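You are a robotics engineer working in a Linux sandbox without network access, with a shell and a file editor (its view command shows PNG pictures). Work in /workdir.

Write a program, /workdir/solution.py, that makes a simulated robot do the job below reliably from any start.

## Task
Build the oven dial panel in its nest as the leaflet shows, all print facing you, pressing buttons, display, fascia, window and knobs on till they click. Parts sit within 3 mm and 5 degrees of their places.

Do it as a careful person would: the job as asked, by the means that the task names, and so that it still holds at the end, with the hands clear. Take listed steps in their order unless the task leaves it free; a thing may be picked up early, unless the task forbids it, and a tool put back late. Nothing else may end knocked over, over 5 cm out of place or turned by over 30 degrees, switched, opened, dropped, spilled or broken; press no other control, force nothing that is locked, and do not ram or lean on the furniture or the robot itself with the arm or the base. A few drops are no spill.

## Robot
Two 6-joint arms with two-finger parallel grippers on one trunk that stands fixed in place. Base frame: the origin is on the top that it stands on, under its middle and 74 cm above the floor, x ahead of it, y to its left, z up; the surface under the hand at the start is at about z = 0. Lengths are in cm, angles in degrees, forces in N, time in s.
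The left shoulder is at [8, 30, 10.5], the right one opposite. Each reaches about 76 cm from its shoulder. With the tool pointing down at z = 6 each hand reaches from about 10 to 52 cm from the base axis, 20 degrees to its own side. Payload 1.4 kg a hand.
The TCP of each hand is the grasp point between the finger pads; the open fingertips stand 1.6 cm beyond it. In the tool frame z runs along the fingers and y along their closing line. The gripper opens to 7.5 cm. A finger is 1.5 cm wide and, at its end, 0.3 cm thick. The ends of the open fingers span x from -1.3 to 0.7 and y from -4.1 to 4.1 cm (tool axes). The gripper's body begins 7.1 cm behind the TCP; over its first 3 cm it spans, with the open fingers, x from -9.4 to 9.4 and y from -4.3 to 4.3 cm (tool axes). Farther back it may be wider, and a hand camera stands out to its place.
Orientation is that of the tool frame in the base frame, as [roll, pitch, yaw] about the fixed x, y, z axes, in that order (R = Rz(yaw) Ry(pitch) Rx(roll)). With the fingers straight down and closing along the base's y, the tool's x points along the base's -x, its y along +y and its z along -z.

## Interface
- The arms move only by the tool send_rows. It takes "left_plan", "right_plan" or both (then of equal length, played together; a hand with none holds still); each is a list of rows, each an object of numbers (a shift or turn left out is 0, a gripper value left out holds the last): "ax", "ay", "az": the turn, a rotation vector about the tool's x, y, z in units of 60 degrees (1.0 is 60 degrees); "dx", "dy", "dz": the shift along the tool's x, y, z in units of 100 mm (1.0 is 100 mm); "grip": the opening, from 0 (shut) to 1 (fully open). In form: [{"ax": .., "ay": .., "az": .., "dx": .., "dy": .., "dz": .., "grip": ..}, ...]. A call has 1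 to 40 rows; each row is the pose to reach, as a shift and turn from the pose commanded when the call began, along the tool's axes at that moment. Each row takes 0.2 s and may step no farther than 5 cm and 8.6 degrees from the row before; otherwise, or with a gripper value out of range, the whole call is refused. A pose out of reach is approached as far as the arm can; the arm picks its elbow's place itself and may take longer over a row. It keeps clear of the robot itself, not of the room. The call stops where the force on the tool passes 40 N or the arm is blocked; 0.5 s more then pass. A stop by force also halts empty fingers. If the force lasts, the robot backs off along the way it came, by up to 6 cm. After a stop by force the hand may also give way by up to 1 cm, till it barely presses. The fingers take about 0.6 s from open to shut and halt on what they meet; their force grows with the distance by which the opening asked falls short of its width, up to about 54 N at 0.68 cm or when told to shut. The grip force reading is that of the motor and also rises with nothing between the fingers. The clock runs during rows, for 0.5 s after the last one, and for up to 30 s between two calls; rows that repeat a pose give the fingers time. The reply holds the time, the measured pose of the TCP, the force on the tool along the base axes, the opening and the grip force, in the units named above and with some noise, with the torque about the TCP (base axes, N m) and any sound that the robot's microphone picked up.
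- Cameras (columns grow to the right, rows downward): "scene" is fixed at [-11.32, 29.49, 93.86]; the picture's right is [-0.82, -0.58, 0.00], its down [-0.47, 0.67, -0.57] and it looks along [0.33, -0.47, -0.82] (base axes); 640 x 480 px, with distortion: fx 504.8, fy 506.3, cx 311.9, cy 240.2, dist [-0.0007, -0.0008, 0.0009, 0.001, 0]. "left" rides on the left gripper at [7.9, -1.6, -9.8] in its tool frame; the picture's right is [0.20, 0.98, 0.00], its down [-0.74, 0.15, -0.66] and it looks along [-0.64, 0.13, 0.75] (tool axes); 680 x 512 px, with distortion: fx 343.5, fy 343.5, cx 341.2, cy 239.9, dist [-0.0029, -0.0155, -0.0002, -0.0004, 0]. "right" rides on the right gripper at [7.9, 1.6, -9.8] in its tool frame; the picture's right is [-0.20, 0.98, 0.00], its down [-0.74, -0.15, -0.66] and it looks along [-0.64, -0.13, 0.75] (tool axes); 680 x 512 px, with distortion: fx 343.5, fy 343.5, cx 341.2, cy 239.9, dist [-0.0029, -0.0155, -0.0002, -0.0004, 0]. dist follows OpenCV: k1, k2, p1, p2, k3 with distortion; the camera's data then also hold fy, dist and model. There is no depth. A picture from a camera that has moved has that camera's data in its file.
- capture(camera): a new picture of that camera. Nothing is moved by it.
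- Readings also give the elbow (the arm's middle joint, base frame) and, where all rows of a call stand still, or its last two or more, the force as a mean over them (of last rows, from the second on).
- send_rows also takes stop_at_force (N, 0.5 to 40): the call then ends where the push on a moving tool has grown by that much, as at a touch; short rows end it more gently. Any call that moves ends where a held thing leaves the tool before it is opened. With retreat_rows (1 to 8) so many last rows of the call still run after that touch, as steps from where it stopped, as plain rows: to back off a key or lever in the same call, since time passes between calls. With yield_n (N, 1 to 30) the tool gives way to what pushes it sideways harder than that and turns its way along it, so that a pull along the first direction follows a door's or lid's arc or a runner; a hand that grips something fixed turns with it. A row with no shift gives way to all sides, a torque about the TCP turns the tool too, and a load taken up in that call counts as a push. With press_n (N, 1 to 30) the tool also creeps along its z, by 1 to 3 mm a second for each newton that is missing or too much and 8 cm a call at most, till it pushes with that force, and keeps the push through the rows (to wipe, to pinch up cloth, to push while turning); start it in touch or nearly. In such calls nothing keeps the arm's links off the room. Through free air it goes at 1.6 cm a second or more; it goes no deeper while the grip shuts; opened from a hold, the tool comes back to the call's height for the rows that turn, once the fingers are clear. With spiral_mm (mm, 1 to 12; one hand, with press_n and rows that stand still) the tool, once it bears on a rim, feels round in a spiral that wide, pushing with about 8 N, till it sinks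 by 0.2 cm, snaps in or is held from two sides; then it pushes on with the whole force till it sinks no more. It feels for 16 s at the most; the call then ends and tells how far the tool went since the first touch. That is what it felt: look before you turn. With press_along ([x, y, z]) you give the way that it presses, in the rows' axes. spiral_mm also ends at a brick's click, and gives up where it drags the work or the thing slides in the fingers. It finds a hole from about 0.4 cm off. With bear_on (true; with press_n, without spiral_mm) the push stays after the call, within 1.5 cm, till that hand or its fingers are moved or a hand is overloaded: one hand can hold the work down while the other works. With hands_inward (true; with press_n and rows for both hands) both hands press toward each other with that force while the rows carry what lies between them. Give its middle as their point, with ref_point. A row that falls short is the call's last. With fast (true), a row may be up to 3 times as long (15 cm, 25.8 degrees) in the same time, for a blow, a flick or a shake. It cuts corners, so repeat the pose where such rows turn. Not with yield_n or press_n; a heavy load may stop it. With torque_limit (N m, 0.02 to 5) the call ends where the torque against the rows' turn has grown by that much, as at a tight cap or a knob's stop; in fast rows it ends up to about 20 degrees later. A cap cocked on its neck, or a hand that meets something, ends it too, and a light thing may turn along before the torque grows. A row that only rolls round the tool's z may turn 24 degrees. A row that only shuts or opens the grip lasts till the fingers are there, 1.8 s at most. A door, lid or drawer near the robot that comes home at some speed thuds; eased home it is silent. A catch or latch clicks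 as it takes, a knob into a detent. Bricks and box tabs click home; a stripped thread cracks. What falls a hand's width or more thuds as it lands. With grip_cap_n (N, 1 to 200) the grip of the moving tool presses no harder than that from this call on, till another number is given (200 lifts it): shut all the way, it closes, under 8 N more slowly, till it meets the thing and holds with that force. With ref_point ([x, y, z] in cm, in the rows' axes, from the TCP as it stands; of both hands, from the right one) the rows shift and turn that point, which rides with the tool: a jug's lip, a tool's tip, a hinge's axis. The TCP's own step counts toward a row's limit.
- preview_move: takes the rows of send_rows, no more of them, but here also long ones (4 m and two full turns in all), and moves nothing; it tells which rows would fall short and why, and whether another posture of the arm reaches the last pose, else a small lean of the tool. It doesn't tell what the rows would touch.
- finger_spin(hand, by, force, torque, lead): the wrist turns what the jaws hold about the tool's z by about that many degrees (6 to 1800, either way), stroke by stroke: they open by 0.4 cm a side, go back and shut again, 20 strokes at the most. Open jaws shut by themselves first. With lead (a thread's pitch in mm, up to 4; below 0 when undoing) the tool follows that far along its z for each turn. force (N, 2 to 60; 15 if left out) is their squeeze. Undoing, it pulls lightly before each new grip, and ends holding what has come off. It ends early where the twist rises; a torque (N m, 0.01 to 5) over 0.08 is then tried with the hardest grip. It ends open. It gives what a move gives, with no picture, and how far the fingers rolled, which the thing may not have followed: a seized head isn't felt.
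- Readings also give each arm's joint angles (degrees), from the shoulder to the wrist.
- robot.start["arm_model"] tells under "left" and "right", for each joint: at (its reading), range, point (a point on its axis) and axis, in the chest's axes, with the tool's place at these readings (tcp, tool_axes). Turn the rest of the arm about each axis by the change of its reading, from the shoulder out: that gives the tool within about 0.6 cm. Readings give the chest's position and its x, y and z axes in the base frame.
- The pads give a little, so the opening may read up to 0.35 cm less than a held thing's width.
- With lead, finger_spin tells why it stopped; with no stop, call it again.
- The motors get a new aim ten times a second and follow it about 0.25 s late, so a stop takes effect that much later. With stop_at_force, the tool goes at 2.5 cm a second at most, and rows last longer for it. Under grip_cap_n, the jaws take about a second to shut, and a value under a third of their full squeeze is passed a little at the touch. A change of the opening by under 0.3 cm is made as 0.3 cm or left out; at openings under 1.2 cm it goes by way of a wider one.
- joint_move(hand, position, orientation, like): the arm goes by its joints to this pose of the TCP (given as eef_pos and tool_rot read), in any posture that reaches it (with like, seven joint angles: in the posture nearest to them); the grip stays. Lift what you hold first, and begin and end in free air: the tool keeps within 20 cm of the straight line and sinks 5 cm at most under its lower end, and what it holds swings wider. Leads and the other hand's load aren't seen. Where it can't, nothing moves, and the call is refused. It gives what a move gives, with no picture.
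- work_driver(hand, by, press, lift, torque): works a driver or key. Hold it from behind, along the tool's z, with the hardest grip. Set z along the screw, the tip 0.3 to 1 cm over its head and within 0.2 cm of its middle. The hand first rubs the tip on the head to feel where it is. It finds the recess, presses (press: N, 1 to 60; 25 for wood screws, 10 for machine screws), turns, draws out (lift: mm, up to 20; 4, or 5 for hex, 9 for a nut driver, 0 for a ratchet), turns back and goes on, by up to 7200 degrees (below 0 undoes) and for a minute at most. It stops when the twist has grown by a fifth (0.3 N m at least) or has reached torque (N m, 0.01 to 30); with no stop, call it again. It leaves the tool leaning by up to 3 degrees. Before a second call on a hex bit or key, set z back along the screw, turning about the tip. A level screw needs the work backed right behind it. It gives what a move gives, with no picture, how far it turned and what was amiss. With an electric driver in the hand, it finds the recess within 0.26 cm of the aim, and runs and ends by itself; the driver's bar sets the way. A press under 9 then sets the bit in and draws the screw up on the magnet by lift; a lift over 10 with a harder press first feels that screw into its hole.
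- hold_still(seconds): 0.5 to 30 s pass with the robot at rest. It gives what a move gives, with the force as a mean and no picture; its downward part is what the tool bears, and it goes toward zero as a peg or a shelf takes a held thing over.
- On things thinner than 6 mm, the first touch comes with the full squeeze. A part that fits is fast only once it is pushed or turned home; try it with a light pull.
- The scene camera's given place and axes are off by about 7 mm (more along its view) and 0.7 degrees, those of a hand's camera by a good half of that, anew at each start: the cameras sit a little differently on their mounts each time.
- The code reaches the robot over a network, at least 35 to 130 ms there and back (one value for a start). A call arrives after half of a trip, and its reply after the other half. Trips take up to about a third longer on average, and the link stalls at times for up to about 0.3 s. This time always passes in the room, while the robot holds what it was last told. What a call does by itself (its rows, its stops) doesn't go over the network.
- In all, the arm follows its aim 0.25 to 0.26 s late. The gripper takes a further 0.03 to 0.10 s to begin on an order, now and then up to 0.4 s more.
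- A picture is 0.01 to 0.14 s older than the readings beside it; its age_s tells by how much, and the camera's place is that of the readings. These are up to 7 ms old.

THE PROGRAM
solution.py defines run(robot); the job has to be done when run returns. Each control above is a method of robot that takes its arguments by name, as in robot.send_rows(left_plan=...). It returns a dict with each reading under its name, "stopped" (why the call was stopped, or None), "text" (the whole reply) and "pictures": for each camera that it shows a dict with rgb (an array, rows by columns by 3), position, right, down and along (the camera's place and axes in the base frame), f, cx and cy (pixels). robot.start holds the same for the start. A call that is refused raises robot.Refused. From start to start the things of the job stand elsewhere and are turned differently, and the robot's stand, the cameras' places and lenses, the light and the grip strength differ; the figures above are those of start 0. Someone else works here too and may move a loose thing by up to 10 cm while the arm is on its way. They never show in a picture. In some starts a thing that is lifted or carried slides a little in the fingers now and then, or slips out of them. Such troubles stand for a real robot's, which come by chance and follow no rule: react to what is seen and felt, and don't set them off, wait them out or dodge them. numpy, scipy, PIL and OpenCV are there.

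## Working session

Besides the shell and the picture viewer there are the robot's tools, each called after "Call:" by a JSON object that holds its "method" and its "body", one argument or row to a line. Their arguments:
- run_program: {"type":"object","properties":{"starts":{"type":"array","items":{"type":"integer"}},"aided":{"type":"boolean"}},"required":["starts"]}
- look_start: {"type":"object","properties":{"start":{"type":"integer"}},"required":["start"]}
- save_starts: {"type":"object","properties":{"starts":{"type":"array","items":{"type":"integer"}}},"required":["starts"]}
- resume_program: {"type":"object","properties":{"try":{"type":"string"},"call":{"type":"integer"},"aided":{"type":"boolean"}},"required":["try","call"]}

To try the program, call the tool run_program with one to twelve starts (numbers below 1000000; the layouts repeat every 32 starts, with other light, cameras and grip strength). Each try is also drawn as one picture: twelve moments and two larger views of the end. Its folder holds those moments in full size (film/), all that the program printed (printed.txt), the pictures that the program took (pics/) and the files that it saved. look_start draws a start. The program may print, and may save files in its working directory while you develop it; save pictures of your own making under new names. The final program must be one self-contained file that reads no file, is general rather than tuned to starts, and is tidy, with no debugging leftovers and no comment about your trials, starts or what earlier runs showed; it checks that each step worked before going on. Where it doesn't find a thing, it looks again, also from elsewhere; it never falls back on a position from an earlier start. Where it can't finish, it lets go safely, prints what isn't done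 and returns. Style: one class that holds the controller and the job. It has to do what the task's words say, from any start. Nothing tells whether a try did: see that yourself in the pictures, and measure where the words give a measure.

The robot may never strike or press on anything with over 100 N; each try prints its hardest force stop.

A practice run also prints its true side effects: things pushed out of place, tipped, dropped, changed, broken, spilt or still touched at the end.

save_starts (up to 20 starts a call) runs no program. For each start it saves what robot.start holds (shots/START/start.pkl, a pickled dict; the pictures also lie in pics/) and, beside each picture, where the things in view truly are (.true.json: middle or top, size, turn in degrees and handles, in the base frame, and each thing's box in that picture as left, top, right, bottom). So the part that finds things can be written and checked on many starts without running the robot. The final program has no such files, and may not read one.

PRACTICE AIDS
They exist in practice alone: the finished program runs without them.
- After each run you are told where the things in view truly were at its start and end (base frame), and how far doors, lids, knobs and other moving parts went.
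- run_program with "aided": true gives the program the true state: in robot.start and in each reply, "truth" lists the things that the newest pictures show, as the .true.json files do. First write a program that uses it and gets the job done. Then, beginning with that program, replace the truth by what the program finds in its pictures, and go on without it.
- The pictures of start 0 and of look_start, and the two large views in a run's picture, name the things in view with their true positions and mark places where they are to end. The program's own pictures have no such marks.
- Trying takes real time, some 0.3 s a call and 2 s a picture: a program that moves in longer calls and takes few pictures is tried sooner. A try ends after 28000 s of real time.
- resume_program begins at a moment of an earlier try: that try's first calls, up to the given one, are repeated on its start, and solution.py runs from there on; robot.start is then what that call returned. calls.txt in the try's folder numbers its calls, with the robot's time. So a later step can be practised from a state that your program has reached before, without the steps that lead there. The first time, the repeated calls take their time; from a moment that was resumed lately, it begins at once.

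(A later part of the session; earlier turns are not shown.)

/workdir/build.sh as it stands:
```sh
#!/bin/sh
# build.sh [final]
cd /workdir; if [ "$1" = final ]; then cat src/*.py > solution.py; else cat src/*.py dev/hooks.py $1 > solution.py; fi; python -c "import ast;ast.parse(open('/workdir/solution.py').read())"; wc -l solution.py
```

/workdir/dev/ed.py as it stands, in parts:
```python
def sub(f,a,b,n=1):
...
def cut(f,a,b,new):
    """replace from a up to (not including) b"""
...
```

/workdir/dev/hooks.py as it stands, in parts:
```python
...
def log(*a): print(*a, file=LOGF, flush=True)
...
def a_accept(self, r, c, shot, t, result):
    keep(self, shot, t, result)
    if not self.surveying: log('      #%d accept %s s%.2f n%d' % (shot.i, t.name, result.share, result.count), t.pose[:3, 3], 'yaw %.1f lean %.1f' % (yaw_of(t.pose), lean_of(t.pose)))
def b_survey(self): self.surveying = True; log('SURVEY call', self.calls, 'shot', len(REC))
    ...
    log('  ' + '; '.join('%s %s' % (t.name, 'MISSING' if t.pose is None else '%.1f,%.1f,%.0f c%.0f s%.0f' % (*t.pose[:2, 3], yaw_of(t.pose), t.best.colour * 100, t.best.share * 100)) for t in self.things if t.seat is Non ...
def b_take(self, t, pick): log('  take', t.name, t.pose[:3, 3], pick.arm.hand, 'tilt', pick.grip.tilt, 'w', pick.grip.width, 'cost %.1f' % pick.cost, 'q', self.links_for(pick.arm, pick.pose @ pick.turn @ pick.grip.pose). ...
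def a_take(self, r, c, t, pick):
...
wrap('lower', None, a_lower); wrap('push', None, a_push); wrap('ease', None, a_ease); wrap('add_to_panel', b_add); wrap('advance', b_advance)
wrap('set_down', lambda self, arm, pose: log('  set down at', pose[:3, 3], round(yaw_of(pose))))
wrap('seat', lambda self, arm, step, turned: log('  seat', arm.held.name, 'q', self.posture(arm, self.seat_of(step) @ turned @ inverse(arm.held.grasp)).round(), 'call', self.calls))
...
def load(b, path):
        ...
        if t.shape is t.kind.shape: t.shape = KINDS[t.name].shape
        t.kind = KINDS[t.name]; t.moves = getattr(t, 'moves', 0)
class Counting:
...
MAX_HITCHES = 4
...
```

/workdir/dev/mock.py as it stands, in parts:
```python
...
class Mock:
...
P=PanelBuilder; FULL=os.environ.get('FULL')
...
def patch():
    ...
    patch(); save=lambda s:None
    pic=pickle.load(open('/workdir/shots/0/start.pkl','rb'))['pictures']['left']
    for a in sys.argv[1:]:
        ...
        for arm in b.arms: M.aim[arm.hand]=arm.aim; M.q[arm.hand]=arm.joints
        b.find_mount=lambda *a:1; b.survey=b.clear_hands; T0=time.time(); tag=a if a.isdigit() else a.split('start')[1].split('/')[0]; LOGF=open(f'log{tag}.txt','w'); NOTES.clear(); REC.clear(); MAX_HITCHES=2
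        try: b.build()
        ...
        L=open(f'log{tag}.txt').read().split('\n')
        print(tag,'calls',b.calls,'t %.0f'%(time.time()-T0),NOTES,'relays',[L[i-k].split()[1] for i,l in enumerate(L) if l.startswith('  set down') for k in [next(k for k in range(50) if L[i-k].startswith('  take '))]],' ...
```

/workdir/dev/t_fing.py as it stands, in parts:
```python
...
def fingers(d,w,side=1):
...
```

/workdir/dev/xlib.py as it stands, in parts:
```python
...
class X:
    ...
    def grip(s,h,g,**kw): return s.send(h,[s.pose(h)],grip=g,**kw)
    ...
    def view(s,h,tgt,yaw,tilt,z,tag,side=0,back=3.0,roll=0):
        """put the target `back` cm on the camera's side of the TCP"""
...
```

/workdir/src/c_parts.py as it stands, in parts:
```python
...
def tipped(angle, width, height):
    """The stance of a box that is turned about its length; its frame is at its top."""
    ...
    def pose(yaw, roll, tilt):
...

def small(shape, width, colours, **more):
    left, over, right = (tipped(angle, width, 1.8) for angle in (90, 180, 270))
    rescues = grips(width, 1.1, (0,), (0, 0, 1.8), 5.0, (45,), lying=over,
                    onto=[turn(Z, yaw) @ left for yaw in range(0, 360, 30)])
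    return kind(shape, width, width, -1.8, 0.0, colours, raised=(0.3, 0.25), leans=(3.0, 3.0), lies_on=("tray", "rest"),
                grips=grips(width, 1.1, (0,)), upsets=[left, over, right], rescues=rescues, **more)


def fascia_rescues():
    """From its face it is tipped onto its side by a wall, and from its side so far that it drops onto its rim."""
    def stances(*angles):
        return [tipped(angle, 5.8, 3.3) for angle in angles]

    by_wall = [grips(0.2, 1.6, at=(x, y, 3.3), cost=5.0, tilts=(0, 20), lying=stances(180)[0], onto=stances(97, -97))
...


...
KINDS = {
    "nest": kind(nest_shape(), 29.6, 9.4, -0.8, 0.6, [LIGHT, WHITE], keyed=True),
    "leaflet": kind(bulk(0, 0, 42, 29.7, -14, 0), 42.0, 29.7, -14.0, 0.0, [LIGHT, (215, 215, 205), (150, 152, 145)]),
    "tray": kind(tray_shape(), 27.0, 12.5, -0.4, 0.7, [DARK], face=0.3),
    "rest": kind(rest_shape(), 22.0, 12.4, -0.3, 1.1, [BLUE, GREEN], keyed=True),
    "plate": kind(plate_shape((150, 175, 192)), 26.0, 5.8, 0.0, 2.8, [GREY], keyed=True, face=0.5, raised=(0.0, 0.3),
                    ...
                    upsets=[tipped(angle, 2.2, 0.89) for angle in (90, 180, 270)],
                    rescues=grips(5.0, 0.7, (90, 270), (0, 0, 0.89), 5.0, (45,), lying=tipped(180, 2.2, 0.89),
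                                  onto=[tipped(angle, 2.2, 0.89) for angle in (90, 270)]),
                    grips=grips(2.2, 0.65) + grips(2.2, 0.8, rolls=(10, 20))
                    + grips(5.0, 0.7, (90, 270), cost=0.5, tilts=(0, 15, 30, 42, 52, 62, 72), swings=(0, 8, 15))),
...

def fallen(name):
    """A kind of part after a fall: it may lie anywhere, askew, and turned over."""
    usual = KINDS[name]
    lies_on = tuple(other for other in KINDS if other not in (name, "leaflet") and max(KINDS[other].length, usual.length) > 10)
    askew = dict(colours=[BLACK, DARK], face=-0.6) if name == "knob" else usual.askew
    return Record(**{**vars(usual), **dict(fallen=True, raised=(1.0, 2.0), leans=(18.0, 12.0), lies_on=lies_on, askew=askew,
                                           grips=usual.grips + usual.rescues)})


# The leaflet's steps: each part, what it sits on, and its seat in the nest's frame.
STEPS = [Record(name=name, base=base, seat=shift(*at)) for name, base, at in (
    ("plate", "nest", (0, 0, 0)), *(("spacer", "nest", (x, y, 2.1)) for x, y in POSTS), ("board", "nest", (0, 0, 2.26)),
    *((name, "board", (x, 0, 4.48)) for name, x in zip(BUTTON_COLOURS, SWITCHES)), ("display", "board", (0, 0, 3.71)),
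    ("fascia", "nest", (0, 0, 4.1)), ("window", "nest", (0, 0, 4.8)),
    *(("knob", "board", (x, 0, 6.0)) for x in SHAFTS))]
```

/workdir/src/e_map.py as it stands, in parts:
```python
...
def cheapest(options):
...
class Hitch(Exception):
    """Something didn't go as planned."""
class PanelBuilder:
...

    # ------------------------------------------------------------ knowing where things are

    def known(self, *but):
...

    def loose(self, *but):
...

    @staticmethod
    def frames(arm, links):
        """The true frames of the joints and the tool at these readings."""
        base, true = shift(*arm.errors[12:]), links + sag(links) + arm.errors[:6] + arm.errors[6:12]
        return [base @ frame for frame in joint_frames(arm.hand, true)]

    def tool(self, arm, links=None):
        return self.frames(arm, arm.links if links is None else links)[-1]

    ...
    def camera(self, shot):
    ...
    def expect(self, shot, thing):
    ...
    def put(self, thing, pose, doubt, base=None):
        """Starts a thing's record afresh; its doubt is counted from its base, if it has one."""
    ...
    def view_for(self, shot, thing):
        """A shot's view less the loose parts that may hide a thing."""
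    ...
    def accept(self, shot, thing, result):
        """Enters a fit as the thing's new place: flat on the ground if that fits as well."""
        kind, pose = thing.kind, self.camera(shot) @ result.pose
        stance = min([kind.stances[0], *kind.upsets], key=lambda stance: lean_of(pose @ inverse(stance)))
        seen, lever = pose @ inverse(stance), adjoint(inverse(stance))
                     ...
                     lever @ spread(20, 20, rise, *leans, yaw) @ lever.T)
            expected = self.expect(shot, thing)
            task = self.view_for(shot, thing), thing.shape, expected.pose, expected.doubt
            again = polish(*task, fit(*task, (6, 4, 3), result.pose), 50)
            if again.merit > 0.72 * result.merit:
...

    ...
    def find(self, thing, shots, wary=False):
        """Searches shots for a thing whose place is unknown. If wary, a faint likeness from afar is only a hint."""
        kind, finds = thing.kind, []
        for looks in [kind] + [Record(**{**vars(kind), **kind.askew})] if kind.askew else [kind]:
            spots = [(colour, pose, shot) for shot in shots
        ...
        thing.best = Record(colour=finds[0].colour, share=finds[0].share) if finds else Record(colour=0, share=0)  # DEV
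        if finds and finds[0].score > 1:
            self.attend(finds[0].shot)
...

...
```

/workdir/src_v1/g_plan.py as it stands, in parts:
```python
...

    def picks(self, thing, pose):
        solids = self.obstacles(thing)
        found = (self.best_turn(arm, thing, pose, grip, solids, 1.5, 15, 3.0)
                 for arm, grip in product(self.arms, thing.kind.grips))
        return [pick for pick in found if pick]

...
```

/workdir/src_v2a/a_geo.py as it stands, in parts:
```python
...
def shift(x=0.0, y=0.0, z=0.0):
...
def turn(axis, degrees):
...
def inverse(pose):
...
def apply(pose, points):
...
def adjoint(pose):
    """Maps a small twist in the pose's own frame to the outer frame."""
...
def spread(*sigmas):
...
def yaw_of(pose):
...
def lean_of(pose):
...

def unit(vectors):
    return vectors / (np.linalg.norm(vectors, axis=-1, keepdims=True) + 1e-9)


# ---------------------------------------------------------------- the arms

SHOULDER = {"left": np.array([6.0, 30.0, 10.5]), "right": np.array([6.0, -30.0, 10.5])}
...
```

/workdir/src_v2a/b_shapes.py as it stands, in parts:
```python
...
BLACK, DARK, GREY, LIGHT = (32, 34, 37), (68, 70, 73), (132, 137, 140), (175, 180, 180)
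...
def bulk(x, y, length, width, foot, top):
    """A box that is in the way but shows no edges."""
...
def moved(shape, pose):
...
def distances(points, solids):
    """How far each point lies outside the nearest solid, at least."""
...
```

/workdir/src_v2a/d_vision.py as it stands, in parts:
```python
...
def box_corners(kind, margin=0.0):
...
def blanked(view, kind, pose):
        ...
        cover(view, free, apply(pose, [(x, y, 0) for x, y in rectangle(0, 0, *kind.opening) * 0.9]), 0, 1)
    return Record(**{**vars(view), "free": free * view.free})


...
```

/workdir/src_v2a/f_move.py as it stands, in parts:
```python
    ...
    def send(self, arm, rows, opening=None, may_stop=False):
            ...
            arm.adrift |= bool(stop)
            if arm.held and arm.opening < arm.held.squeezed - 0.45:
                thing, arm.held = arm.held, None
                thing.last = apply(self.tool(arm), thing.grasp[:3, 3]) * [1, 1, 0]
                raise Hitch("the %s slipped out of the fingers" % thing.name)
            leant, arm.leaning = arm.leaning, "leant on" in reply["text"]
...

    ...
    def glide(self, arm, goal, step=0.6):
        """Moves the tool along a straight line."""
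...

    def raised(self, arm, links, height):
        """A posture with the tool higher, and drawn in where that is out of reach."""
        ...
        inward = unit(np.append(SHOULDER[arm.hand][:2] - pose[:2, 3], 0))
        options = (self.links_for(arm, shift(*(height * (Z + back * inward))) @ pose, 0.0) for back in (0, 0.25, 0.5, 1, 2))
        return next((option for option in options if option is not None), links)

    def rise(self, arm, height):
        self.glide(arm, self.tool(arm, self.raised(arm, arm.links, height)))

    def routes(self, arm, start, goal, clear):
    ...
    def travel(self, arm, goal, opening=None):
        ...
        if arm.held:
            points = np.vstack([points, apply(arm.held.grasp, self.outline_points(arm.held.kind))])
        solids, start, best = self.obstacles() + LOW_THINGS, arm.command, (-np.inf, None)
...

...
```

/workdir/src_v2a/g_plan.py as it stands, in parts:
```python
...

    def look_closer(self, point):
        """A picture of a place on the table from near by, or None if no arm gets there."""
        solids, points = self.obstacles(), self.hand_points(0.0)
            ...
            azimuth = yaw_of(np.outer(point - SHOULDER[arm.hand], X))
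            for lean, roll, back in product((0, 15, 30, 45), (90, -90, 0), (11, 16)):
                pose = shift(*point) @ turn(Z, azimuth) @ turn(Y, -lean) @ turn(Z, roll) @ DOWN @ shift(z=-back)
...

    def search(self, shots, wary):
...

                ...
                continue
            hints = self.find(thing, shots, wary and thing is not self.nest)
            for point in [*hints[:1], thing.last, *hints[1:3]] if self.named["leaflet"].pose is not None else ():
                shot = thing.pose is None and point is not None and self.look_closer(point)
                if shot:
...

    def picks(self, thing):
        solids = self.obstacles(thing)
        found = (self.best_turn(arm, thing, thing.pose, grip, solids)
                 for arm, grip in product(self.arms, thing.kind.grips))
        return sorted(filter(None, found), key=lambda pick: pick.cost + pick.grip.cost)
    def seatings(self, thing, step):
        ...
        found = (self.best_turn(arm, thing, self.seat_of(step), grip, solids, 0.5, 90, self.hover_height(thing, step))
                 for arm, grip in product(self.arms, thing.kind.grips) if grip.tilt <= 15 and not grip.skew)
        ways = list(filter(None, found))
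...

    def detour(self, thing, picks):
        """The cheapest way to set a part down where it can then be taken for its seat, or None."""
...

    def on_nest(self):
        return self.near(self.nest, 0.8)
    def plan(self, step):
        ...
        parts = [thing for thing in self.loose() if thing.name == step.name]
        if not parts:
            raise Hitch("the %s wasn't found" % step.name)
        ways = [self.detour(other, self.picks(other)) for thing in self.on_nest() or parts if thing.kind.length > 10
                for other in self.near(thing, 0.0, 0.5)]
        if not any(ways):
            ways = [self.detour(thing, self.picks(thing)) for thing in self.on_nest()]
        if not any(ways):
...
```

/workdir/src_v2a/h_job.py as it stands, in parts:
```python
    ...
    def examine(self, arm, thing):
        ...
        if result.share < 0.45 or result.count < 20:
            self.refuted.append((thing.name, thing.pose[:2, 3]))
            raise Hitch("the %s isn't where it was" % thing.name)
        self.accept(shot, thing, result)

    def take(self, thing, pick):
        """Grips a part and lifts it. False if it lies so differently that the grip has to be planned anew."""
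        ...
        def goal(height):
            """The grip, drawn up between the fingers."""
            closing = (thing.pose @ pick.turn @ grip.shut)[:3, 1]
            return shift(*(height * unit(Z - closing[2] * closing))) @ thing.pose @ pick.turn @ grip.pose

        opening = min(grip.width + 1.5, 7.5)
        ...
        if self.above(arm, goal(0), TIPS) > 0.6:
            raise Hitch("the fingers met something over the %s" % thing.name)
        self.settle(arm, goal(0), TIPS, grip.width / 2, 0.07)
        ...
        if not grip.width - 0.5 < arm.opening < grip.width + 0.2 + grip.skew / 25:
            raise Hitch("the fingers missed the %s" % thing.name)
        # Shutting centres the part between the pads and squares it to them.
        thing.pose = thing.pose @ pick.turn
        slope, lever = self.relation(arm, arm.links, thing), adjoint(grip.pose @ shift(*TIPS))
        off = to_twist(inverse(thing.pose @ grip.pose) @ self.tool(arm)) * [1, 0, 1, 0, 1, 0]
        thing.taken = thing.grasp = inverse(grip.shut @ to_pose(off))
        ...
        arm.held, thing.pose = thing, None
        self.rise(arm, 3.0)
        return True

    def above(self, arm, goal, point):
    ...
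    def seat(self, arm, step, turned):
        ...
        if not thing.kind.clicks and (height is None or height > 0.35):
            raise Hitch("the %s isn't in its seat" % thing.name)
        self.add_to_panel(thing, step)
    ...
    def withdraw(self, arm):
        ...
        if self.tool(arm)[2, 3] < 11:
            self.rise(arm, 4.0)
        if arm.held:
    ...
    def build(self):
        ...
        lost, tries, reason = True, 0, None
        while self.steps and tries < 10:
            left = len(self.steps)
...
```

```bash
cd /workdir/dev && cat > /tmp/e1.py <<'EOF'
from ed import *
# kinds
cut('c','def fallen(name):','# The leaflet\'s steps','''def fallen(name):
    """A kind of part after a fall: it may lie anywhere, askew, and turned over."""
    usual = KINDS[name]
    lies_on = tuple(other for other in KINDS if other not in (name, "leaflet")
                    and max(KINDS[other].length, usual.length) > 10)
    askew = dict(colours=[BLACK, DARK], face=-0.6) if name == "knob" else usual.askew
    return altered(usual, fallen=True, raised=(1.0, 2.0), leans=(18.0, 12.0), lies_on=lies_on, askew=askew,
                   grips=usual.grips + usual.rescues)


FALLEN = {name: fallen(name) for name in KINDS}

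''')
sub('a','''def unit(vectors):''','''def altered(record, **changes):
    return Record(**{**vars(record), **changes})


def unit(vectors):''')
sub('a','''# ---------------------------------------------------------------- the arms''','''def upward(tool):
    """The steepest way up between a tool's fingers."""
    return unit(Z - tool[2, 1] * tool[:3, 1])


# ---------------------------------------------------------------- the arms''')
sub('d','''Record(**{**vars(view), "free": free * view.free})''','altered(view, free=free * view.free)')
sub('e','''[kind] + [Record(**{**vars(kind), **kind.askew})] if kind.askew else [kind]''','''[kind, altered(kind, **kind.askew)] if kind.askew else [kind]''')
sub('e','''"""Searches shots for a thing whose place is unknown. If wary, a faint likeness from afar is only a hint."""''','''"""Searches shots for a thing whose place is unknown, and returns hints of where it may be.

        If wary, a faint likeness from afar is only a hint, and so is any likeness of a fallen part.
        """''')
sub('e','''if finds and finds[0].score > 1:''','''if finds and finds[0].score > 1 and not (wary and kind.fallen):''')
sub('e','''    # ------------------------------------------------------------ knowing where things are
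''','''    @staticmethod
    def mishap(thing, what):
        """A hitch after which a part may lie anyhow."""
        thing.kind = FALLEN[thing.name]
        return Hitch(what % thing.name)

    # ------------------------------------------------------------ knowing where things are
''')
sub('f','''if arm.held and arm.opening < arm.held.squeezed - 0.45:''','''if arm.held and (arm.opening < arm.held.squeezed - 0.45 or "left the tool" in str(stop)):''')
sub('f','''raise Hitch("the %s slipped out of the fingers" % thing.name)''','''raise self.mishap(thing, "the %s slipped out of the fingers")''')
sub('f','''    def raised(self, arm, links, height):''','''    def raised(self, arm, links, height, up=Z):''')
sub('f','''(height * (Z + back * inward))''','''(height * (up + back * inward))''')
sub('f','''    def rise(self, arm, height):
        self.glide(arm, self.tool(arm, self.raised(arm, arm.links, height)))''','''    def rise(self, arm, height):
        up = Z if arm.held else upward(self.tool(arm))
        self.glide(arm, self.tool(arm, self.raised(arm, arm.links, height, up)))''')
sub('f','''            points = np.vstack([points, apply(arm.held.grasp, self.outline_points(arm.held.kind))])''','''            load = np.vstack([self.outline_points(arm.held.kind), box_corners(arm.held.kind)])
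            points = np.vstack([points, apply(arm.held.grasp, load)])''')
# plan
sub('g','''    def look_closer(self, point):
        """A picture of a place on the table from near by, or None if no arm gets there."""''','''    def look_closer(self, point, backs):
        """A picture of a place on the table from one of these distances, or None if no arm gets there."""''')
sub('g','''(90, -90, 0), (11, 16)):''','''(90, -90, 0), backs):''')
sub('g','''            hints = self.find(thing, shots, wary and thing is not self.nest)
''','''            hints = self.find(thing, shots, thing.kind.fallen or wary and thing is not self.nest)
            backs = (16, 11) if thing.kind.length > 10 else (11, 16)
''')
sub('g','self.look_closer(point)','self.look_closer(point, backs)')
sub('g','''    def picks(self, thing):
        solids = self.obstacles(thing)
        found = (self.best_turn(arm, thing, thing.pose, grip, solids)
''','''    def picks(self, thing, pose):
        solids = self.obstacles(thing)
        found = (self.best_turn(arm, thing, pose, grip, solids)
''')
sub('g','if grip.tilt <= 15 and not grip.skew)','if grip.seats)')
cut('g','    def detour(self, thing, picks):','    def on_nest','''    def onward_cost(self, thing, pose, seatings):
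        """What it takes to seat a part that is let go at a pose; if it lies upset there, to take it once more."""
        if lean_of(pose) > 50:
            way = cheapest(self.picks(thing, pose))
            return way.cost + way.grip.cost + 5 if way else 99
        level = shift(*pose[:2, 3]) @ turn(Z, yaw_of(pose))
        way = self.direct(thing, level @ thing.kind.stances[0], seatings)
        return way.cost if way else 99

    def detour(self, thing, picks=None):
        """The cheapest way to set a part down where it can then be taken for its seat, or None."""
        picks = picks or self.picks(thing, thing.pose)
        if not picks:
            return None
        seatings = self.seatings(thing, next(step for step in self.steps if step.name == thing.name))
        near = [SHOULDER[way.arm.hand] + 22 * X for way in (cheapest(seatings), picks[0]) if way]
        solids, options = self.obstacles(thing), []
        tasks = [(pick, stance) for pick in picks[:6] for stance in pick.grip.onto or thing.kind.stances]
        for ground in islice(self.free_spots(thing, near), 400):
            for pick, stance in tasks:
                place = self.best_turn(pick.arm, thing, ground @ stance, pick.grip, solids, 1.0, 30)
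                if place:
                    cost = 2 + 4 * thing.moves + pick.cost + pick.grip.cost + place.cost
                    cost += self.onward_cost(thing, ground @ stance, seatings)
                    options.append(Record(thing=thing, pick=pick, place=place, seats=False, cost=cost))
                    break
            if sum(option.cost < 99 for option in options) >= (4 if thing.kind.round else 20):
                break
        return cheapest(options)

    def near(self, thing, margin, above=-1.0):
        """The loose parts whose foot comes within a margin of a thing's outline and is higher than its own."""
        kind, level = thing.kind, shift(*thing.pose[:2, 3]) @ turn(Z, yaw_of(thing.pose))
        foot = apply(thing.pose, box_corners(kind))[:, 2].min()
        solids = moved(bulk(0, 0, kind.length + 2 * margin, kind.width + 2 * margin, foot + above, 20), level).solids
        return [other for other in self.loose(thing)
                if distances(apply(other.pose, self.outline_points(other.kind)), solids).min() < 0]

''')
sub('g','self.detour(other, self.picks(other))','self.detour(other)',0)
sub('g','self.detour(thing, self.picks(thing))','self.detour(thing)',0)
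sub('g','''        if not parts:
            raise Hitch("the %s wasn't found" % step.name)
''','''        if not parts:
            missing = [thing for thing in self.things if thing.name == step.name and thing.pose is None]
            raise self.mishap(missing[0], "the %s wasn't found")
''')
sub('g','''        ways = [self.detour(other) for thing in self.on_nest() or parts if thing.kind.length > 10
                for other in self.near(thing, 0.0, 0.5)]''','''        ways = [self.detour(other) for thing in self.on_nest() or parts if thing.kind.length > 10
                for other in self.near(thing, 0.0, 0.5)]''')
# job
sub('h','''            self.refuted.append((thing.name, thing.pose[:2, 3]))
            raise Hitch("the %s isn't where it was" % thing.name)
''','''            self.refuted.append((thing.name, thing.pose[:2, 3]))
            if sum(name == thing.name for name, _ in self.refuted) > 1:
                raise self.mishap(thing, "the %s again isn't where it was")
            raise Hitch("the %s isn't where it was" % thing.name)
''')
sub('h','''            closing = (thing.pose @ pick.turn @ grip.shut)[:3, 1]
            return shift(*(height * unit(Z - closing[2] * closing))) @ thing.pose @ pick.turn @ grip.pose
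''','''            pose = thing.pose @ pick.turn
            return shift(*(height * upward(pose @ grip.shut))) @ pose @ grip.pose
''')
sub('h','''raise Hitch("the fingers met something over the %s" % thing.name)''','''raise self.mishap(thing, "the fingers met something over the %s")''')
sub('h','''raise Hitch("the fingers missed the %s" % thing.name)''','''raise self.mishap(thing, "the fingers missed the %s")''')
sub('h','''raise Hitch("the %s isn't in its seat" % thing.name)''','''raise self.mishap(thing, "the %s isn't in its seat")''')
sub('h','''        self.rise(arm, 3.0)
        return True
''','''        self.rise(arm, 5.0 if thing.kind.fallen else 3.0)
        thing.kind = thing.kind if grip.onto else KINDS[thing.name]
        return True
''')
sub('h','self.rise(arm, 4.0)','self.rise(arm, 5.0)')
sub('h','tries < 10','tries < 12')
sub('k','''t.kind = KINDS[t.name]; t.moves''','''t.kind = (FALLEN if getattr(t.kind, 'fallen', 0) else KINDS)[t.name]; t.moves''')
sub('k',"'yaw %.1f lean %.1f' % (yaw_of(t.pose), lean_of(t.pose))","'yaw %.1f lean %.1f' % (yaw_of(t.pose), lean_of(t.pose)), 'FALLEN' * t.kind.fallen")
sub('k',"'w', pick.grip.width,","'w', pick.grip.width, 'ONTO' * bool(pick.grip.onto),")
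sub('k',"round(yaw_of(pose))))","round(yaw_of(pose)), 'lean %.0f' % lean_of(pose), 'q', self.posture(arm, pose @ inverse(arm.held.grasp)).round()))")
EOF
python /tmp/e1.py && cd .. && ./build.sh && cd dev && export OMP_NUM_THREADS=1 OPENBLAS_NUM_THREADS=1 && time python mock.py 0 34 7 26; cat t_sv.py; cat dbg.py
```

```text
"""replay first sweep of runs against truth: python t_sv.py N 014_start24 010_start2 ..."""
import sys,os,json
exec(open('/workdir/dev/mock.py').read().split("if __name__")[0])
LOGF=open('pre.txt','w')
NM={'grey back plate':'plate','dial board':'board','brass spacer':'spacer','silver-topped knob':'knob','black fascia':'fascia','display window':'window','digit display':'display'}
def truth(s):
    out=[]
    for c in ('scene','left','right'):
        j=json.load(open(f'/workdir/shots/{s%32}/pics/000_{c}.true.json'))
        out+=[(NM.get(t['name'],t['name'].split()[0]),np.array(t['centre']),t['yaw']) for t in (j['things'] if isinstance(j,dict) else j)]
    return out
def replay(run,n=10):
    s=int(run.split('start')[1]); shots=[]
    if run.startswith('010'):
        L=pickle.load(open(f'/workdir/runs/{run}/log.pkl','rb')); start=dict(L[0][3]); start['pictures']={'left':L[0][2],'right':L[1][2]}
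        b=P(Record(start=start)); b.calls=0; b.surveying=True
        for tag,h,p,r,t in L:
            arm=b.arms[h=='right']; arm.opening=r[h+'_gripper_width']; arm.links=joints_for(h,read_tool(r,h))
            if tag=='start': b.find_mount(arm,p)
            elif tag!='open': shots.append(b.make_shot(arm,p))
        return b,shots
    start=pickle.load(open(f'/workdir/shots/{s%32}/start.pkl','rb')); R=pickle.load(open(f'/workdir/runs/{run}/rec.pkl','rb'))
    b=P(Record(start=start)); b.calls=0; b.surveying=True
    for r in R[:n]:
        arm=b.arms[r['hand']=='right']; arm.mount=r['mount']; arm.opening=r['opening']; arm.links=r['links']; p=dict(r['meta'],rgb=cv2.imdecode(r['jpg'],1))
        arm.given_mount=inverse(tool_pose(arm.hand,r['links']))@read_camera(p) if s>31 else arm.given_mount
        shots.append(b.make_shot(arm,p))
    return b,shots
if __name__=='__main__':
  for run in sys.argv[2:]:
    b,shots=replay(run,int(sys.argv[1])); out=[]; H=[]; b.look_closer=lambda p:H.append((sys._getframe(1).f_locals['thing'],p)); f0=b.find
    def f(th,shots,wary=False):
        h=f0(th,shots,wary); th.hints=h; th.sure=th.pose is not None
        return h if th.sure else (f0(th,shots),h)[1]
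    b.find=f; t0=time.process_time(); b.search(shots,True); T=truth(int(run.split('start')[1]))
    for th in b.things:
        best=getattr(th,'best',None); sc=best and 'c%.0f s%.0f'%(best.colour*100,best.share*100); tt=[t for t in T if t[0]==th.name]
        at=th.pose[:3,3] if th.pose is not None else (getattr(th,'hints',[])+[None])[0]
        err=min([np.hypot(*(t[1]-at)[:2]) for t in tt],default=-1) if at is not None else -1
        if th.pose is None and best: out.append('%s MISSING %s hint %s err %.1f'%(th.name,sc,np.round(th.hints)[:3,:2].tolist() if th.hints else None,err))
        elif th.pose is None: pass
        elif err>1.5 or th.name in('display',) or not getattr(th,'sure',1): out.append('%s %s err %.1f%s'%(th.name[:3]+'?'*(not th.sure),sc,err,at[:2].round() if err<0 or err>1.5 else ''))
        if th.pose is not None and th.kind.keyed and tt and abs((yaw_of(th.pose)-tt[0][2]+180)%360-180)>12: out.append(th.name+' YAW %.0f vs %.0f'%(yaw_of(th.pose),tt[0][2]))
    print(run[4:],'%.0fs'%(time.process_time()-t0),'; '.join(out),flush=True)
    for arm in b.arms: arm.command=arm.joints=arm.links; arm.aim=tool_pose(arm.hand,arm.links); arm.grip=0
    b.calls=int(run.split('start')[1]); del b.look_closer,b.find; save(b)
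"""helpers to replay shots of a run with the state before them"""
import sys,os,glob
exec(open('/workdir/dev/mock.py').read().split("if __name__")[0])
_c=open('/workdir/dev/core.py').read(); exec(_c[_c.index('def draw'):_c.index('def diff')])
LOGF=open('pre.txt','w')
def at(run,i):
    """builder in the last saved state before shot i, and that shot"""
    R=pickle.load(open(f'/workdir/runs/{run}/rec.pkl','rb')); r=R[i]
    call=max(c for c in (int(f.split('state')[1][:-4]) for f in glob.glob(f'/workdir/runs/{run}/state*')) if c<=r['call'])
    b=P.__new__(P); load(b,f'/workdir/runs/{run}/state{call}.pkl')
    for t in b.things:
        if t.kind.grips and t.seat is None or t.name in('tray','rest'): t.shape=t.kind.shape
    return b,R
def shot_of(b,R,i):
    r=R[i]; arm=b.arms[r['hand']=='right']; arm.links=r['links']; arm.opening=r['opening']; p=dict(r['meta'],rgb=cv2.imdecode(r['jpg'],1)); r0=next(x for x in R if x['hand']==r['hand']); arm.gains=make_view(dict(r0['meta'],rgb=cv2.imdecode(r0['jpg'],1))).gains
    s=b.make_shot(arm,p); b.attend(s); return sTraceback (most recent call last):
  File "/tmp/e1.py", line 1, in <module>
    from ed import *
ModuleNotFoundError: No module named 'ed'
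```

```bash
cd /workdir/dev && PYTHONPATH=. python /tmp/e1.py && cd .. && ./build.sh && cd dev && export OMP_NUM_THREADS=1 OPENBLAS_NUM_THREADS=1 && sed -i 's/b.look_closer=lambda p:/b.look_closer=lambda p,k:/' t_sv.py && time python mock.py 0 34 7 26
```

```text
1878 solution.py
0 calls 436 t 7 [] relays ['board', 'display', 'window'] max cost 1.4
34 calls 467 t 15 [] relays ['plate', 'board', 'display', 'fascia'] max cost 1.5
7 calls 486 t 10 [] relays ['display', 'board', 'yellow', 'fascia', 'knob'] max cost 1.8
26 calls 471 t 15 ['tight -1.0'] relays ['display', 'plate', 'board', 'fascia', 'window'] max cost 1.1
real	0m48.041s
user	0m47.095s
sys	0m0.852s
```

```bash
cd /workdir/dev && cat > mock_fall.py <<'EOF'
"""plan-only test of rescues: python mock_fall.py RUN name stance n"""
import sys,glob
exec(open('/workdir/dev/mock.py').read().split("if __name__")[0])
LOGF=open('pre.txt','w'); patch(); save=lambda s:None
pic=pickle.load(open('/workdir/shots/0/start.pkl','rb'))['pictures']['left']
def acc(self,shot,t,r):
    st=min([t.kind.stances[0],*t.kind.upsets],key=lambda s:lean_of(t.pose@inverse(s))); seen=t.pose@inverse(st)
    if t.name!='board': t.pose=shift(*seen[:2,3],self.ground(*seen[:2,3]) if t.kind.length<10 else 0)@turn(Z,yaw_of(seen))@st
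P.accept=acc
def state_for(run,name):
    L=open(f'/workdir/runs/{run}/log.txt').read().split('\n'); l=next(l for l in L if l.startswith('STEP '+name)); return f"/workdir/runs/{run}/state{l.split('call ')[1].split()[0]}.pkl"
name,k,n=sys.argv[1],int(sys.argv[2]),int(sys.argv[3])
for run in sys.argv[4:]:
  for i in range(n):
    rng=np.random.default_rng(i+100*k); M=Mock(pic); b=P.__new__(P); load(b,state_for(run,name)); M.start=dict(pictures=dict(left=0,right=0)); b.robot=c=Counting(M); c.b=M.b=b; b.calls=0; b.surveying=False
    for arm in b.arms: M.aim[arm.hand]=arm.aim; M.q[arm.hand]=arm.joints
    t=next(t for t in b.loose() if t.name==name); t.kind=FALLEN[name]; solids=b.obstacles(t)
    for _ in range(9999):
        g=shift(rng.uniform(15,45),rng.uniform(-50,50))@turn(Z,rng.uniform(0,360))
        if distances(apply(g,b.outline_points(t.kind)*[1,1,0]+[0,0,.15]),[p[abs(p[:,2])<.9] for p in solids]).min()>0.5: break
    t.pose=g@t.kind.upsets[k]; STOP_AFTER=len(STEPS)-len(b.steps)+1
    b.find_mount=lambda *a:1; b.survey=b.clear_hands; T0=time.time(); tag=f'{name}{k}_{run[-2:]}_{i}'; LOGF=open(f'log{tag}.txt','w'); NOTES.clear(); REC.clear(); MAX_HITCHES=2
    try: b.build()
    except Exception as e: str(e) in("hitches","stop") or print(traceback.format_exc()[-700:])
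    L=open(f'log{tag}.txt').read().split('\n')
    print(tag,g[:2,3].round(),round(yaw_of(g)),'OK' if t.seat is not None or any('SEATED' in l for l in L) else 'FAIL','t %.0f'%(time.time()-T0),NOTES,'|',' '.join(l.split('tilt')[1].split('q')[0].replace(' ','').replace('cost',':') if l.startswith('  take') else '>'+l.split('lean')[1].split()[0] for l in L if l.startswith(('  take ','  set down'))),flush=True)
EOF
export OMP_NUM_THREADS=1 OPENBLAS_NUM_THREADS=1; (python mock_fall.py fascia 1 5 020_start82 020_start83 > /tmp/o1.txt 2>&1 &  python mock_fall.py fascia 0 5 020_start82 020_start83 > /tmp/o2.txt 2>&1; wait); cat /tmp/o1.txt /tmp/o2.txt
```

```text
fascia1_82_0 [40. 10.] 104 OK t 8 [] | 0w0.2ONTO:0.1 >97 0w3.3ONTO:0.1 >25 0w5.8:0.1
fascia1_82_1 [ 43. -14.] -77 OK t 6 [] | 0w0.2ONTO:0.2 >97 0w3.3ONTO:0.1 >25 0w5.8:0.2
fascia1_82_2 [ 22. -39.] 124 OK t 12 ['tight -0.0'] | 0w0.2ONTO:0.0 >97 0w3.3ONTO:0.1 >25 0w5.8:0.1
fascia1_82_3 [28. 46.] 111 OK t 5 [] | 0w0.2ONTO:0.2 >97 0w3.3ONTO:0.1 >25 0w5.8:0.1
fascia1_82_4 [40. 19.] 78 OK t 5 [] | 0w0.2ONTO:0.2 >97 0w3.3ONTO:0.1 >25 0w5.8:0.1
fascia1_83_0 [39. 41.] -112 OK t 6 [] | 0w0.2ONTO:0.1 >97 0w3.3ONTO:0.2 >25 0w5.8:0.1
fascia1_83_1 [22. 31.] -115 OK t 6 [] | 0w0.2ONTO:0.2 >97 0w3.3ONTO:0.2 >25 0w5.8:0.1
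fascia1_83_2 [45. 42.] 58 OK t 6 [] | 0w0.2ONTO:0.1 >97 0w3.3ONTO:0.2 >25 0w5.8:0.1
fascia1_83_3 [24. 16.] -108 OK t 7 [] | 0w0.2ONTO:0.1 >97 0w3.3ONTO:0.2 >25 0w5.8:0.1
fascia1_83_4 [ 19. -12.] -89 OK t 7 [] | 0w0.2ONTO:0.1 >97 0w3.3ONTO:0.1 >25 0w5.8:0.1
fascia0_82_0 [ 41. -47.] -97 OK t 3 [] | 0w3.3ONTO:0.2 >25 0w5.8:0.3
fascia0_82_1 [19. 32.] -114 OK t 4 [] | 0w3.3ONTO:0.1 >25 0w5.8:0.6
fascia0_82_2 [18. 10.] -98 OK t 3 [] | 0w3.3ONTO:0.1 >25 0w5.8:0.1
fascia0_82_3 [ 32. -41.] 156 OK t 3 [] | 20w3.3ONTO:0.3 >25 15w5.8:0.3 >0 0w5.8:0.6
fascia0_82_4 [ 44. -15.] 81 OK t 2 [] | 0w3.3ONTO:0.1 >25 0w5.8:0.3
fascia0_83_0 [43. 32.] 1 FAIL t 3 ['H:there is no way to take the fascia', 'H:there is no way to take the fascia'] | 
fascia0_83_1 [30. 45.] 52 FAIL t 3 ['H:there is no way to take the fascia', 'H:there is no way to take the fascia'] | 
fascia0_83_2 [18. 10.] -98 OK t 2 [] | 0w3.3ONTO:0.0 >25 0w5.8:0.1
fascia0_83_3 [ 38. -47.] -105 OK t 2 [] | 0w3.3ONTO:0.2 >25 0w5.8:0.1
fascia0_83_4 [31. 40.] 172 OK t 4 [] | 20w3.3ONTO:0.3 >25 0w5.8:0.1 >0 0w5.8:0.0
```

```bash
cd /workdir/dev && export OMP_NUM_THREADS=1 OPENBLAS_NUM_THREADS=1; ( (for k in 0 1 2; do python mock_fall.py display $k 3 020_start82 020_start83; done) > /tmp/o1.txt 2>&1 & (for k in 0 1; do python mock_fall.py red $k 3 020_start82;  python mock_fall.py knob $k 3 020_start83; python mock_fall.py spacer $k 2 020_start83; done) > /tmp/o2.txt 2>&1; wait); cat /tmp/o1.txt /tmp/o2.txt; grep -A1 SURVEY ../runs/020_start83/log.txt | head -2 | cut -c1-300
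```

```text
display0_82_0 [15. 31.] -31 OK t 6 [] | 45w5.0ONTO:1.5 >90 72w5.0:0.4 >35 0w2.2:0.7
display0_82_1 [30. 45.] 52 OK t 1 [] | 72w5.0:0.3 >35 0w2.2:0.7
display0_82_2 [18. 10.] -98 OK t 4 ['tight -0.1'] | 52w5.0:2.1 >35 0w2.2:0.7
display0_83_0 [15. 31.] -31 OK t 6 [] | 45w5.0ONTO:1.6 >90 62w5.0:0.7 >35 0w2.2:0.7
display0_83_1 [30. 45.] 52 OK t 1 [] | 72w5.0:0.3 >35 0w2.2:0.9
display0_83_2 [18. 10.] -98 OK t 6 [] | 62w5.0:0.7 >35 0w5.0:0.4
display1_82_0 [40. 10.] 104 FAIL t 0 ['H:there is no way to take the display', 'H:there is no way to take the display'] | 
display1_82_1 [22. 31.] -115 FAIL t 0 ['H:there is no way to take the display', 'H:there is no way to take the display'] | 
display1_82_2 [20.  9.] -63 FAIL t 0 ['H:there is no way to take the display', 'H:there is no way to take the display'] | 
display1_83_0 [16. 47.] -145 OK t 6 [] | 45w5.0ONTO:2.4 >90 52w5.0:0.9 >35 0w2.2:0.7
display1_83_1 [ 43. -14.] -77 FAIL t 0 ['H:there is no way to take the display', 'H:there is no way to take the display'] | 
display1_83_2 [20.  9.] -63 FAIL t 0 ['H:there is no way to take the display', 'H:there is no way to take the display'] | 
display2_82_0 [16. 41.] -170 OK t 4 [] | 62w5.0:3.2 >20 0w2.2:0.7
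display2_82_1 [45.  4.] 176 OK t 2 [] | 62w5.0:0.6 >20 0w2.2:0.7
display2_82_2 [32. 34.] 76 OK t 1 [] | 62w5.0:1.3 >20 0w2.2:0.7
display2_83_0 [20.  7.] -162 OK t 2 [] | 62w5.0:0.6 >20 0w5.0:0.5
display2_83_1 [20.  4.] -40 OK t 1 [] | 52w5.0:1.1 >20 0w2.2:0.9
display2_83_2 [32. 34.] 76 OK t 1 [] | 62w5.0:1.4 >20 0w2.2:0.8
red0_82_0 [15. 31.] -31 OK t 2 [] | 45w1.4ONTO:2.3 >90 0w1.4:0.2
red0_82_1 [30. 45.] 52 OK t 2 [] | 45w1.4ONTO:1.6 >90 45w1.4ONTO:1.4 >90 0w1.4:0.0
red0_82_2 [18. 10.] -98 FAIL t 1 ['H:there is no way to take the red', 'H:there is no way to take the red'] | 
knob0_83_0 [15. 31.] -31 OK t 0 [] | 0w2.8:0.0
knob0_83_1 [30. 45.] 52 OK t 0 [] | 0w2.8:0.0
knob0_83_2 [18. 10.] -98 OK t 0 [] | 0w2.8:0.0
spacer0_83_0 [15. 31.] -31 OK t 1 [] | 0w1.2:0.0
spacer0_83_1 [30. 45.] 52 OK t 1 [] | 0w1.2:0.0
red1_82_0 [40. 10.] 104 OK t 6 [] | 45w1.4ONTO:1.5 >90 45w1.4ONTO:2.4 >90 45w1.4ONTO:1.4 >90 0w1.4:0.0
red1_82_1 [22. 31.] -115 OK t 4 [] | 45w1.4ONTO:1.3 >90 45w1.4ONTO:2.3 >90 42w1.4:4.3 >0 0w1.4:0.0
red1_82_2 [20.  9.] -63 OK t 4 [] | 45w1.4ONTO:1.3 >90 42w1.4:2.1 >0 0w1.4:0.0
knob1_83_0 [16. 47.] -145 OK t 0 [] | 0w2.8:0.0
knob1_83_1 [ 43. -14.] -77 OK t 0 [] | 0w2.8:0.0
knob1_83_2 [20.  9.] -63 OK t 0 [] | 0w2.8:0.0
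spacer1_83_0 [16. 47.] -145 OK t 1 [] | 0w1.2:0.0
spacer1_83_1 [ 43. -14.] -77 OK t 0 [] | 0w1.2:0.0
SURVEY call 0 shot 0
  leaflet 56.1,-21.5,-84 c168 s0; tray 17.6,-48.1,88 c65 s80; rest 38.7,16.1,-91 c59 s67; plate 21.5,18.0,90 c83 s74; fascia 36.3,-39.2,-117 c64 s75; board 35.6,16.3,-91 c66 s68; window 42.4,11.8,89 c75 s91; display 47.6,27.3,148 c87 s70; knob 19.9,-58.3,-0 c67 s83; knob 20.1,-53.6,-0 c59 s76; red 1
```

```bash
cd /workdir/dev && cat > /tmp/e2.py <<'EOF'
from ed import *
cut('c','def small(shape','def fascia_rescues','''def small(shape, width, colours, **more):
    """A round part. After a fall it is tipped from its head onto its side, and from its side nearly onto its foot."""
    def stances(angle):
        return [turn(Z, yaw) @ tipped(angle, width, 1.8) for yaw in range(0, 360, 30)]

    side, over = stances(90)[0], stances(180)[0]
    rescues = grips(width, 1.1, (0,), (0, 0, 1.8), 5.0, (36,), lying=over, onto=stances(106))
    rescues += grips(width, 1.1, (0,), tilts=(54,), onto=stances(16))
    return kind(shape, width, width, -1.8, 0.0, colours, raised=(0.3, 0.25), leans=(3.0, 3.0), lies_on=("tray", "rest"),
                grips=grips(width, 1.1, (0,)), upsets=[side, over], rescues=rescues, **more)


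''')
sub('c','''(0, 0, 0.89), 5.0, (45,), lying=tipped(180, 2.2, 0.89),
                                  onto=[tipped(angle, 2.2, 0.89) for angle in (90, 270)]),''','''(0, 0, 0.89), 5.0, (39,), lying=tipped(180, 2.2, 0.89),
                                  onto=[tipped(angle, 2.2, 0.89) for angle in (102, -102)]),''')
sub('c','''FALLEN = {name''','''def settled(kind, pose):
    """The stance that a part at this pose is nearest to, and the level pose on which it has that stance."""
    if kind.round and 45 < lean_of(pose) < 135:
        pose = pose @ turn(Z, np.degrees(np.arctan2(-pose[2, 0], pose[2, 1])))
    stance = min([kind.stances[0], *kind.upsets], key=lambda stance: lean_of(pose @ inverse(stance)))
    foot = pose @ inverse(stance)
    return shift(*foot[:2, 3]) @ turn(Z, yaw_of(foot)), stance


FALLEN = {name''')
cut('e','''        kind, pose = thing.kind, self.camera(shot) @ result.pose
''','''            expected = self.expect(shot, thing)
            task = self.view_for(shot, thing), thing.shape, expected.pose, expected.doubt
            again''','''        kind = thing.kind
        level, stance = settled(kind, self.camera(shot) @ result.pose)
        lever, yaw = adjoint(inverse(stance)), 0.1 if kind.round and abs(stance[2, 2]) > 0.5 else 40
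        flat = self.ground(*level[:2, 3]) if kind.length < 10 else 0.0, 0.03, np.divide(kind.leans, 15)
        for height, rise, leans in (flat, (*kind.raised, kind.leans))[not kind.flat:]:
            self.put(thing, shift(z=height) @ level @ stance, lever @ spread(20, 20, rise, *leans, yaw) @ lever.T)
''')
cut('g','    def onward_cost','    def detour','''    def onward_cost(self, thing, pose, seatings):
        """What it takes to seat a part that is let go at a pose; if it lies upset there, to take it once more."""
        level, stance = settled(thing.kind, pose)
        if stance is not thing.kind.stances[0]:
            return min((pick.cost + pick.grip.cost + 5 for pick in self.picks(thing, level @ stance)), default=99)
        way = self.direct(thing, level @ stance, seatings)
        return way.cost if way else 99

''')
EOF
PYTHONPATH=. python /tmp/e2.py; cd ..; ./build.sh; cd dev; python - <<'EOF'
import re
s=open('mock_fall.py').read()
s=s.replace("st=min([t.kind.stances[0],*t.kind.upsets],key=lambda s:lean_of(t.pose@inverse(s))); seen=t.pose@inverse(st)","seen,st=settled(t.kind,t.pose)")
s=s.replace("l=next(l for l in L if l.startswith('STEP '+name))","l=[l for l in L if l.startswith('STEP '+name)][-1 if name in('knob','spacer') else 0]")
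open('mock_fall.py','w').write(s)
EOF
export OMP_NUM_THREADS=1 OPENBLAS_NUM_THREADS=1; ( (for k in 0 1; do python mock_fall.py display $k 3 020_start82 020_start83; done) > /tmp/o1.txt 2>&1 & (for k in 0 1; do python mock_fall.py red $k 3 020_start82;  python mock_fall.py knob $k 3 020_start83; python mock_fall.py spacer $k 2 020_start83; done) > /tmp/o2.txt 2>&1; wait); cat /tmp/o1.txt /tmp/o2.txt
```

```text
1888 solution.py
display0_82_0 [15. 31.] -31 FAIL t 1 ['H:there is no way to take the display', 'H:there is no way to take the display'] | 
display0_82_1 [30. 45.] 52 OK t 1 [] | 72w5.0:0.3 >35 0w2.2:0.7
display0_82_2 [18. 10.] -98 OK t 4 ['tight -0.1'] | 52w5.0:2.1 >35 0w2.2:0.7
display0_83_0 [15. 31.] -31 FAIL t 1 ['H:there is no way to take the display', 'H:there is no way to take the display'] | 
display0_83_1 [30. 45.] 52 OK t 1 [] | 72w5.0:0.3 >35 0w2.2:0.9
display0_83_2 [18. 10.] -98 OK t 6 [] | 62w5.0:0.7 >35 0w5.0:0.4
display1_82_0 [40. 10.] 104 FAIL t 0 ['H:there is no way to take the display', 'H:there is no way to take the display'] | 
display1_82_1 [22. 31.] -115 FAIL t 0 ['H:there is no way to take the display', 'H:there is no way to take the display'] | 
display1_82_2 [20.  9.] -63 FAIL t 0 ['H:there is no way to take the display', 'H:there is no way to take the display'] | 
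display1_83_0 [16. 47.] -145 OK t 6 [] | 39w5.0ONTO:1.0 >102 52w5.0:0.9 >35 0w2.2:0.7
display1_83_1 [ 43. -14.] -77 FAIL t 0 ['H:there is no way to take the display', 'H:there is no way to take the display'] | 
display1_83_2 [20.  9.] -63 FAIL t 0 ['H:there is no way to take the display', 'H:there is no way to take the display'] | 
red0_82_0 [15. 31.] -31 FAIL t 1 ['H:there is no way to take the red', 'H:there is no way to take the red'] | 
red0_82_1 [30. 45.] 52 OK t 1 [] | 54w1.4ONTO:1.1 >16 0w1.4:0.0
red0_82_2 [18. 10.] -98 OK t 5 ['tight -0.8'] | 54w1.4ONTO:1.2 >16 0w1.4:0.0
knob0_83_0 [15. 31.] -31 FAIL t 1 ['H:there is no way to take the knob', 'H:there is no way to take the knob'] | 
knob0_83_1 [30. 45.] 52 OK t 1 [] | 54w2.8ONTO:0.9 >16 0w2.8:0.0
knob0_83_2 [18. 10.] -98 OK t 3 [] | 54w2.8ONTO:1.2 >16 0w2.8:0.0
spacer0_83_0 [15. 31.] -31 FAIL t 1 ['H:there is no way to take the spacer', 'H:there is no way to take the spacer'] | 
spacer0_83_1 [30. 45.] 52 OK t 1 [] | 54w1.2ONTO:0.9 >16 0w1.2:0.0
red1_82_0 [40. 10.] 104 OK t 3 [] | 36w1.4ONTO:0.8 >106 54w1.4ONTO:1.3 >16 0w1.4:0.0
red1_82_1 [22. 31.] -115 OK t 3 [] | 36w1.4ONTO:0.8 >106 54w1.4ONTO:1.8 >16 0w1.4:0.0
red1_82_2 [20.  9.] -63 OK t 3 [] | 36w1.4ONTO:0.8 >106 54w1.4ONTO:1.3 >16 0w1.4:0.0
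knob1_83_0 [16. 47.] -145 OK t 3 [] | 36w2.8ONTO:0.8 >106 54w2.8ONTO:2.2 >16 0w2.8:0.0
knob1_83_1 [ 43. -14.] -77 OK t 3 [] | 36w2.8ONTO:0.8 >106 54w2.8ONTO:1.0 >16 0w2.8:0.0
knob1_83_2 [20.  9.] -63 OK t 3 [] | 36w2.8ONTO:0.8 >106 54w2.8ONTO:0.9 >16 0w2.8:0.0
spacer1_83_0 [16. 47.] -145 OK t 3 [] | 36w1.2ONTO:0.8 >106 54w1.2ONTO:1.2 >16 0w1.2:0.0
spacer1_83_1 [ 43. -14.] -77 OK t 4 [] | 36w1.2ONTO:0.8 >106 54w1.2ONTO:2.8 >16 0w1.2:0.0
```

```bash
cd /workdir/dev && cat > /tmp/e2.py <<'EOF'
from ed import *
cut('c','''                    rescues=grips(5.0, 0.7''','''                    grips=grips(2.2, 0.65)''','')
sub('g','near), 400)','near), 1500)')
EOF
PYTHONPATH=. python /tmp/e2.py; cd ..; ./build.sh; cd dev; export OMP_NUM_THREADS=1 OPENBLAS_NUM_THREADS=1; (python mock_fall.py fascia 0 6 020_start83 024_start90 > /tmp/o1.txt 2>&1 &  python mock_fall.py fascia 2 6 020_start83 020_start79 > /tmp/o2.txt 2>&1; wait); cat /tmp/o1.txt /tmp/o2.txt
```

```text
1886 solution.py
fascia0_83_0 [43. 32.] 1 FAIL t 3 ['H:there is no way to take the fascia', 'H:there is no way to take the fascia'] | 
fascia0_83_1 [30. 45.] 52 FAIL t 3 ['H:there is no way to take the fascia', 'H:there is no way to take the fascia'] | 
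fascia0_83_2 [18. 10.] -98 OK t 2 [] | 0w3.3ONTO:0.0 >25 0w5.8:0.1
fascia0_83_3 [ 38. -47.] -105 OK t 2 [] | 0w3.3ONTO:0.2 >25 0w5.8:0.1
fascia0_83_4 [31. 40.] 172 OK t 4 [] | 20w3.3ONTO:0.3 >25 0w5.8:0.1 >0 0w5.8:0.0
fascia0_83_5 [28. 47.] -37 OK t 10 ['tight -0.5', 'tight -0.0'] | 0w3.3ONTO:0.2 >25 0w5.8:0.2 >0 0w5.8:0.0
fascia0_90_0 [43. 32.] 1 FAIL t 2 ['H:there is no way to take the fascia', 'H:there is no way to take the fascia'] | 
fascia0_90_1 [30. 45.] 52 FAIL t 2 ['H:there is no way to take the fascia', 'H:there is no way to take the fascia'] | 
fascia0_90_2 [18. 10.] -98 OK t 1 [] | 20w3.3ONTO:0.3 >25 0w5.8:0.0
fascia0_90_3 [24. 24.] -100 OK t 5 ['tight -0.3'] | 0w3.3ONTO:0.3 >25 0w5.8:0.9 >0 0w5.8:0.0
fascia0_90_4 [31. 40.] 172 OK t 3 [] | 20w3.3ONTO:0.3 >25 0w5.8:0.1 >0 0w5.8:0.0
fascia0_90_5 [39. 31.] -174 OK t 8 [] | 0w3.3ONTO:0.0 >25 0w5.8:0.2 >0 0w5.8:0.0
fascia2_83_0 [16. 15.] 65 OK t 5 ['tight -0.3'] | 0w3.3ONTO:0.9 >25 0w5.8:0.5 >0 0w5.8:0.0
fascia2_83_1 [ 33. -47.] 83 OK t 2 [] | 0w3.3ONTO:0.2 >25 0w5.8:0.1
fascia2_83_2 [ 42. -18.] -80 OK t 2 [] | 0w3.3ONTO:0.2 >25 0w5.8:0.1
fascia2_83_3 [21. 22.] -92 OK t 3 [] | 20w3.3ONTO:0.3 >25 0w5.8:0.0
fascia2_83_4 [31. 31.] -137 FAIL t 3 ['H:there is no way to take the fascia', 'H:there is no way to take the fascia'] | 
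fascia2_83_5 [44. 40.] -141 FAIL t 3 ['H:there is no way to take the fascia', 'H:there is no way to take the fascia'] | 
fascia2_79_0 [18. 49.] 79 OK t 2 [] | 0w3.3ONTO:0.0 >25 0w5.8:0.1
fascia2_79_1 [ 20. -50.] -78 OK t 2 [] | 20w3.3ONTO:0.3 >25 0w5.8:0.2
fascia2_79_2 [ 42. -18.] -80 OK t 1 [] | 0w3.3ONTO:0.2 >25 0w5.8:0.1
fascia2_79_3 [ 42. -31.] 43 OK t 2 [] | 20w3.3ONTO:0.3 >25 0w5.8:0.2
fascia2_79_4 [ 22. -49.] 73 OK t 2 [] | 0w3.3ONTO:0.1 >25 0w5.8:0.1
fascia2_79_5 [ 42. -27.] -64 OK t 1 [] | 0w3.3ONTO:0.2 >25 0w5.8:0.1
```

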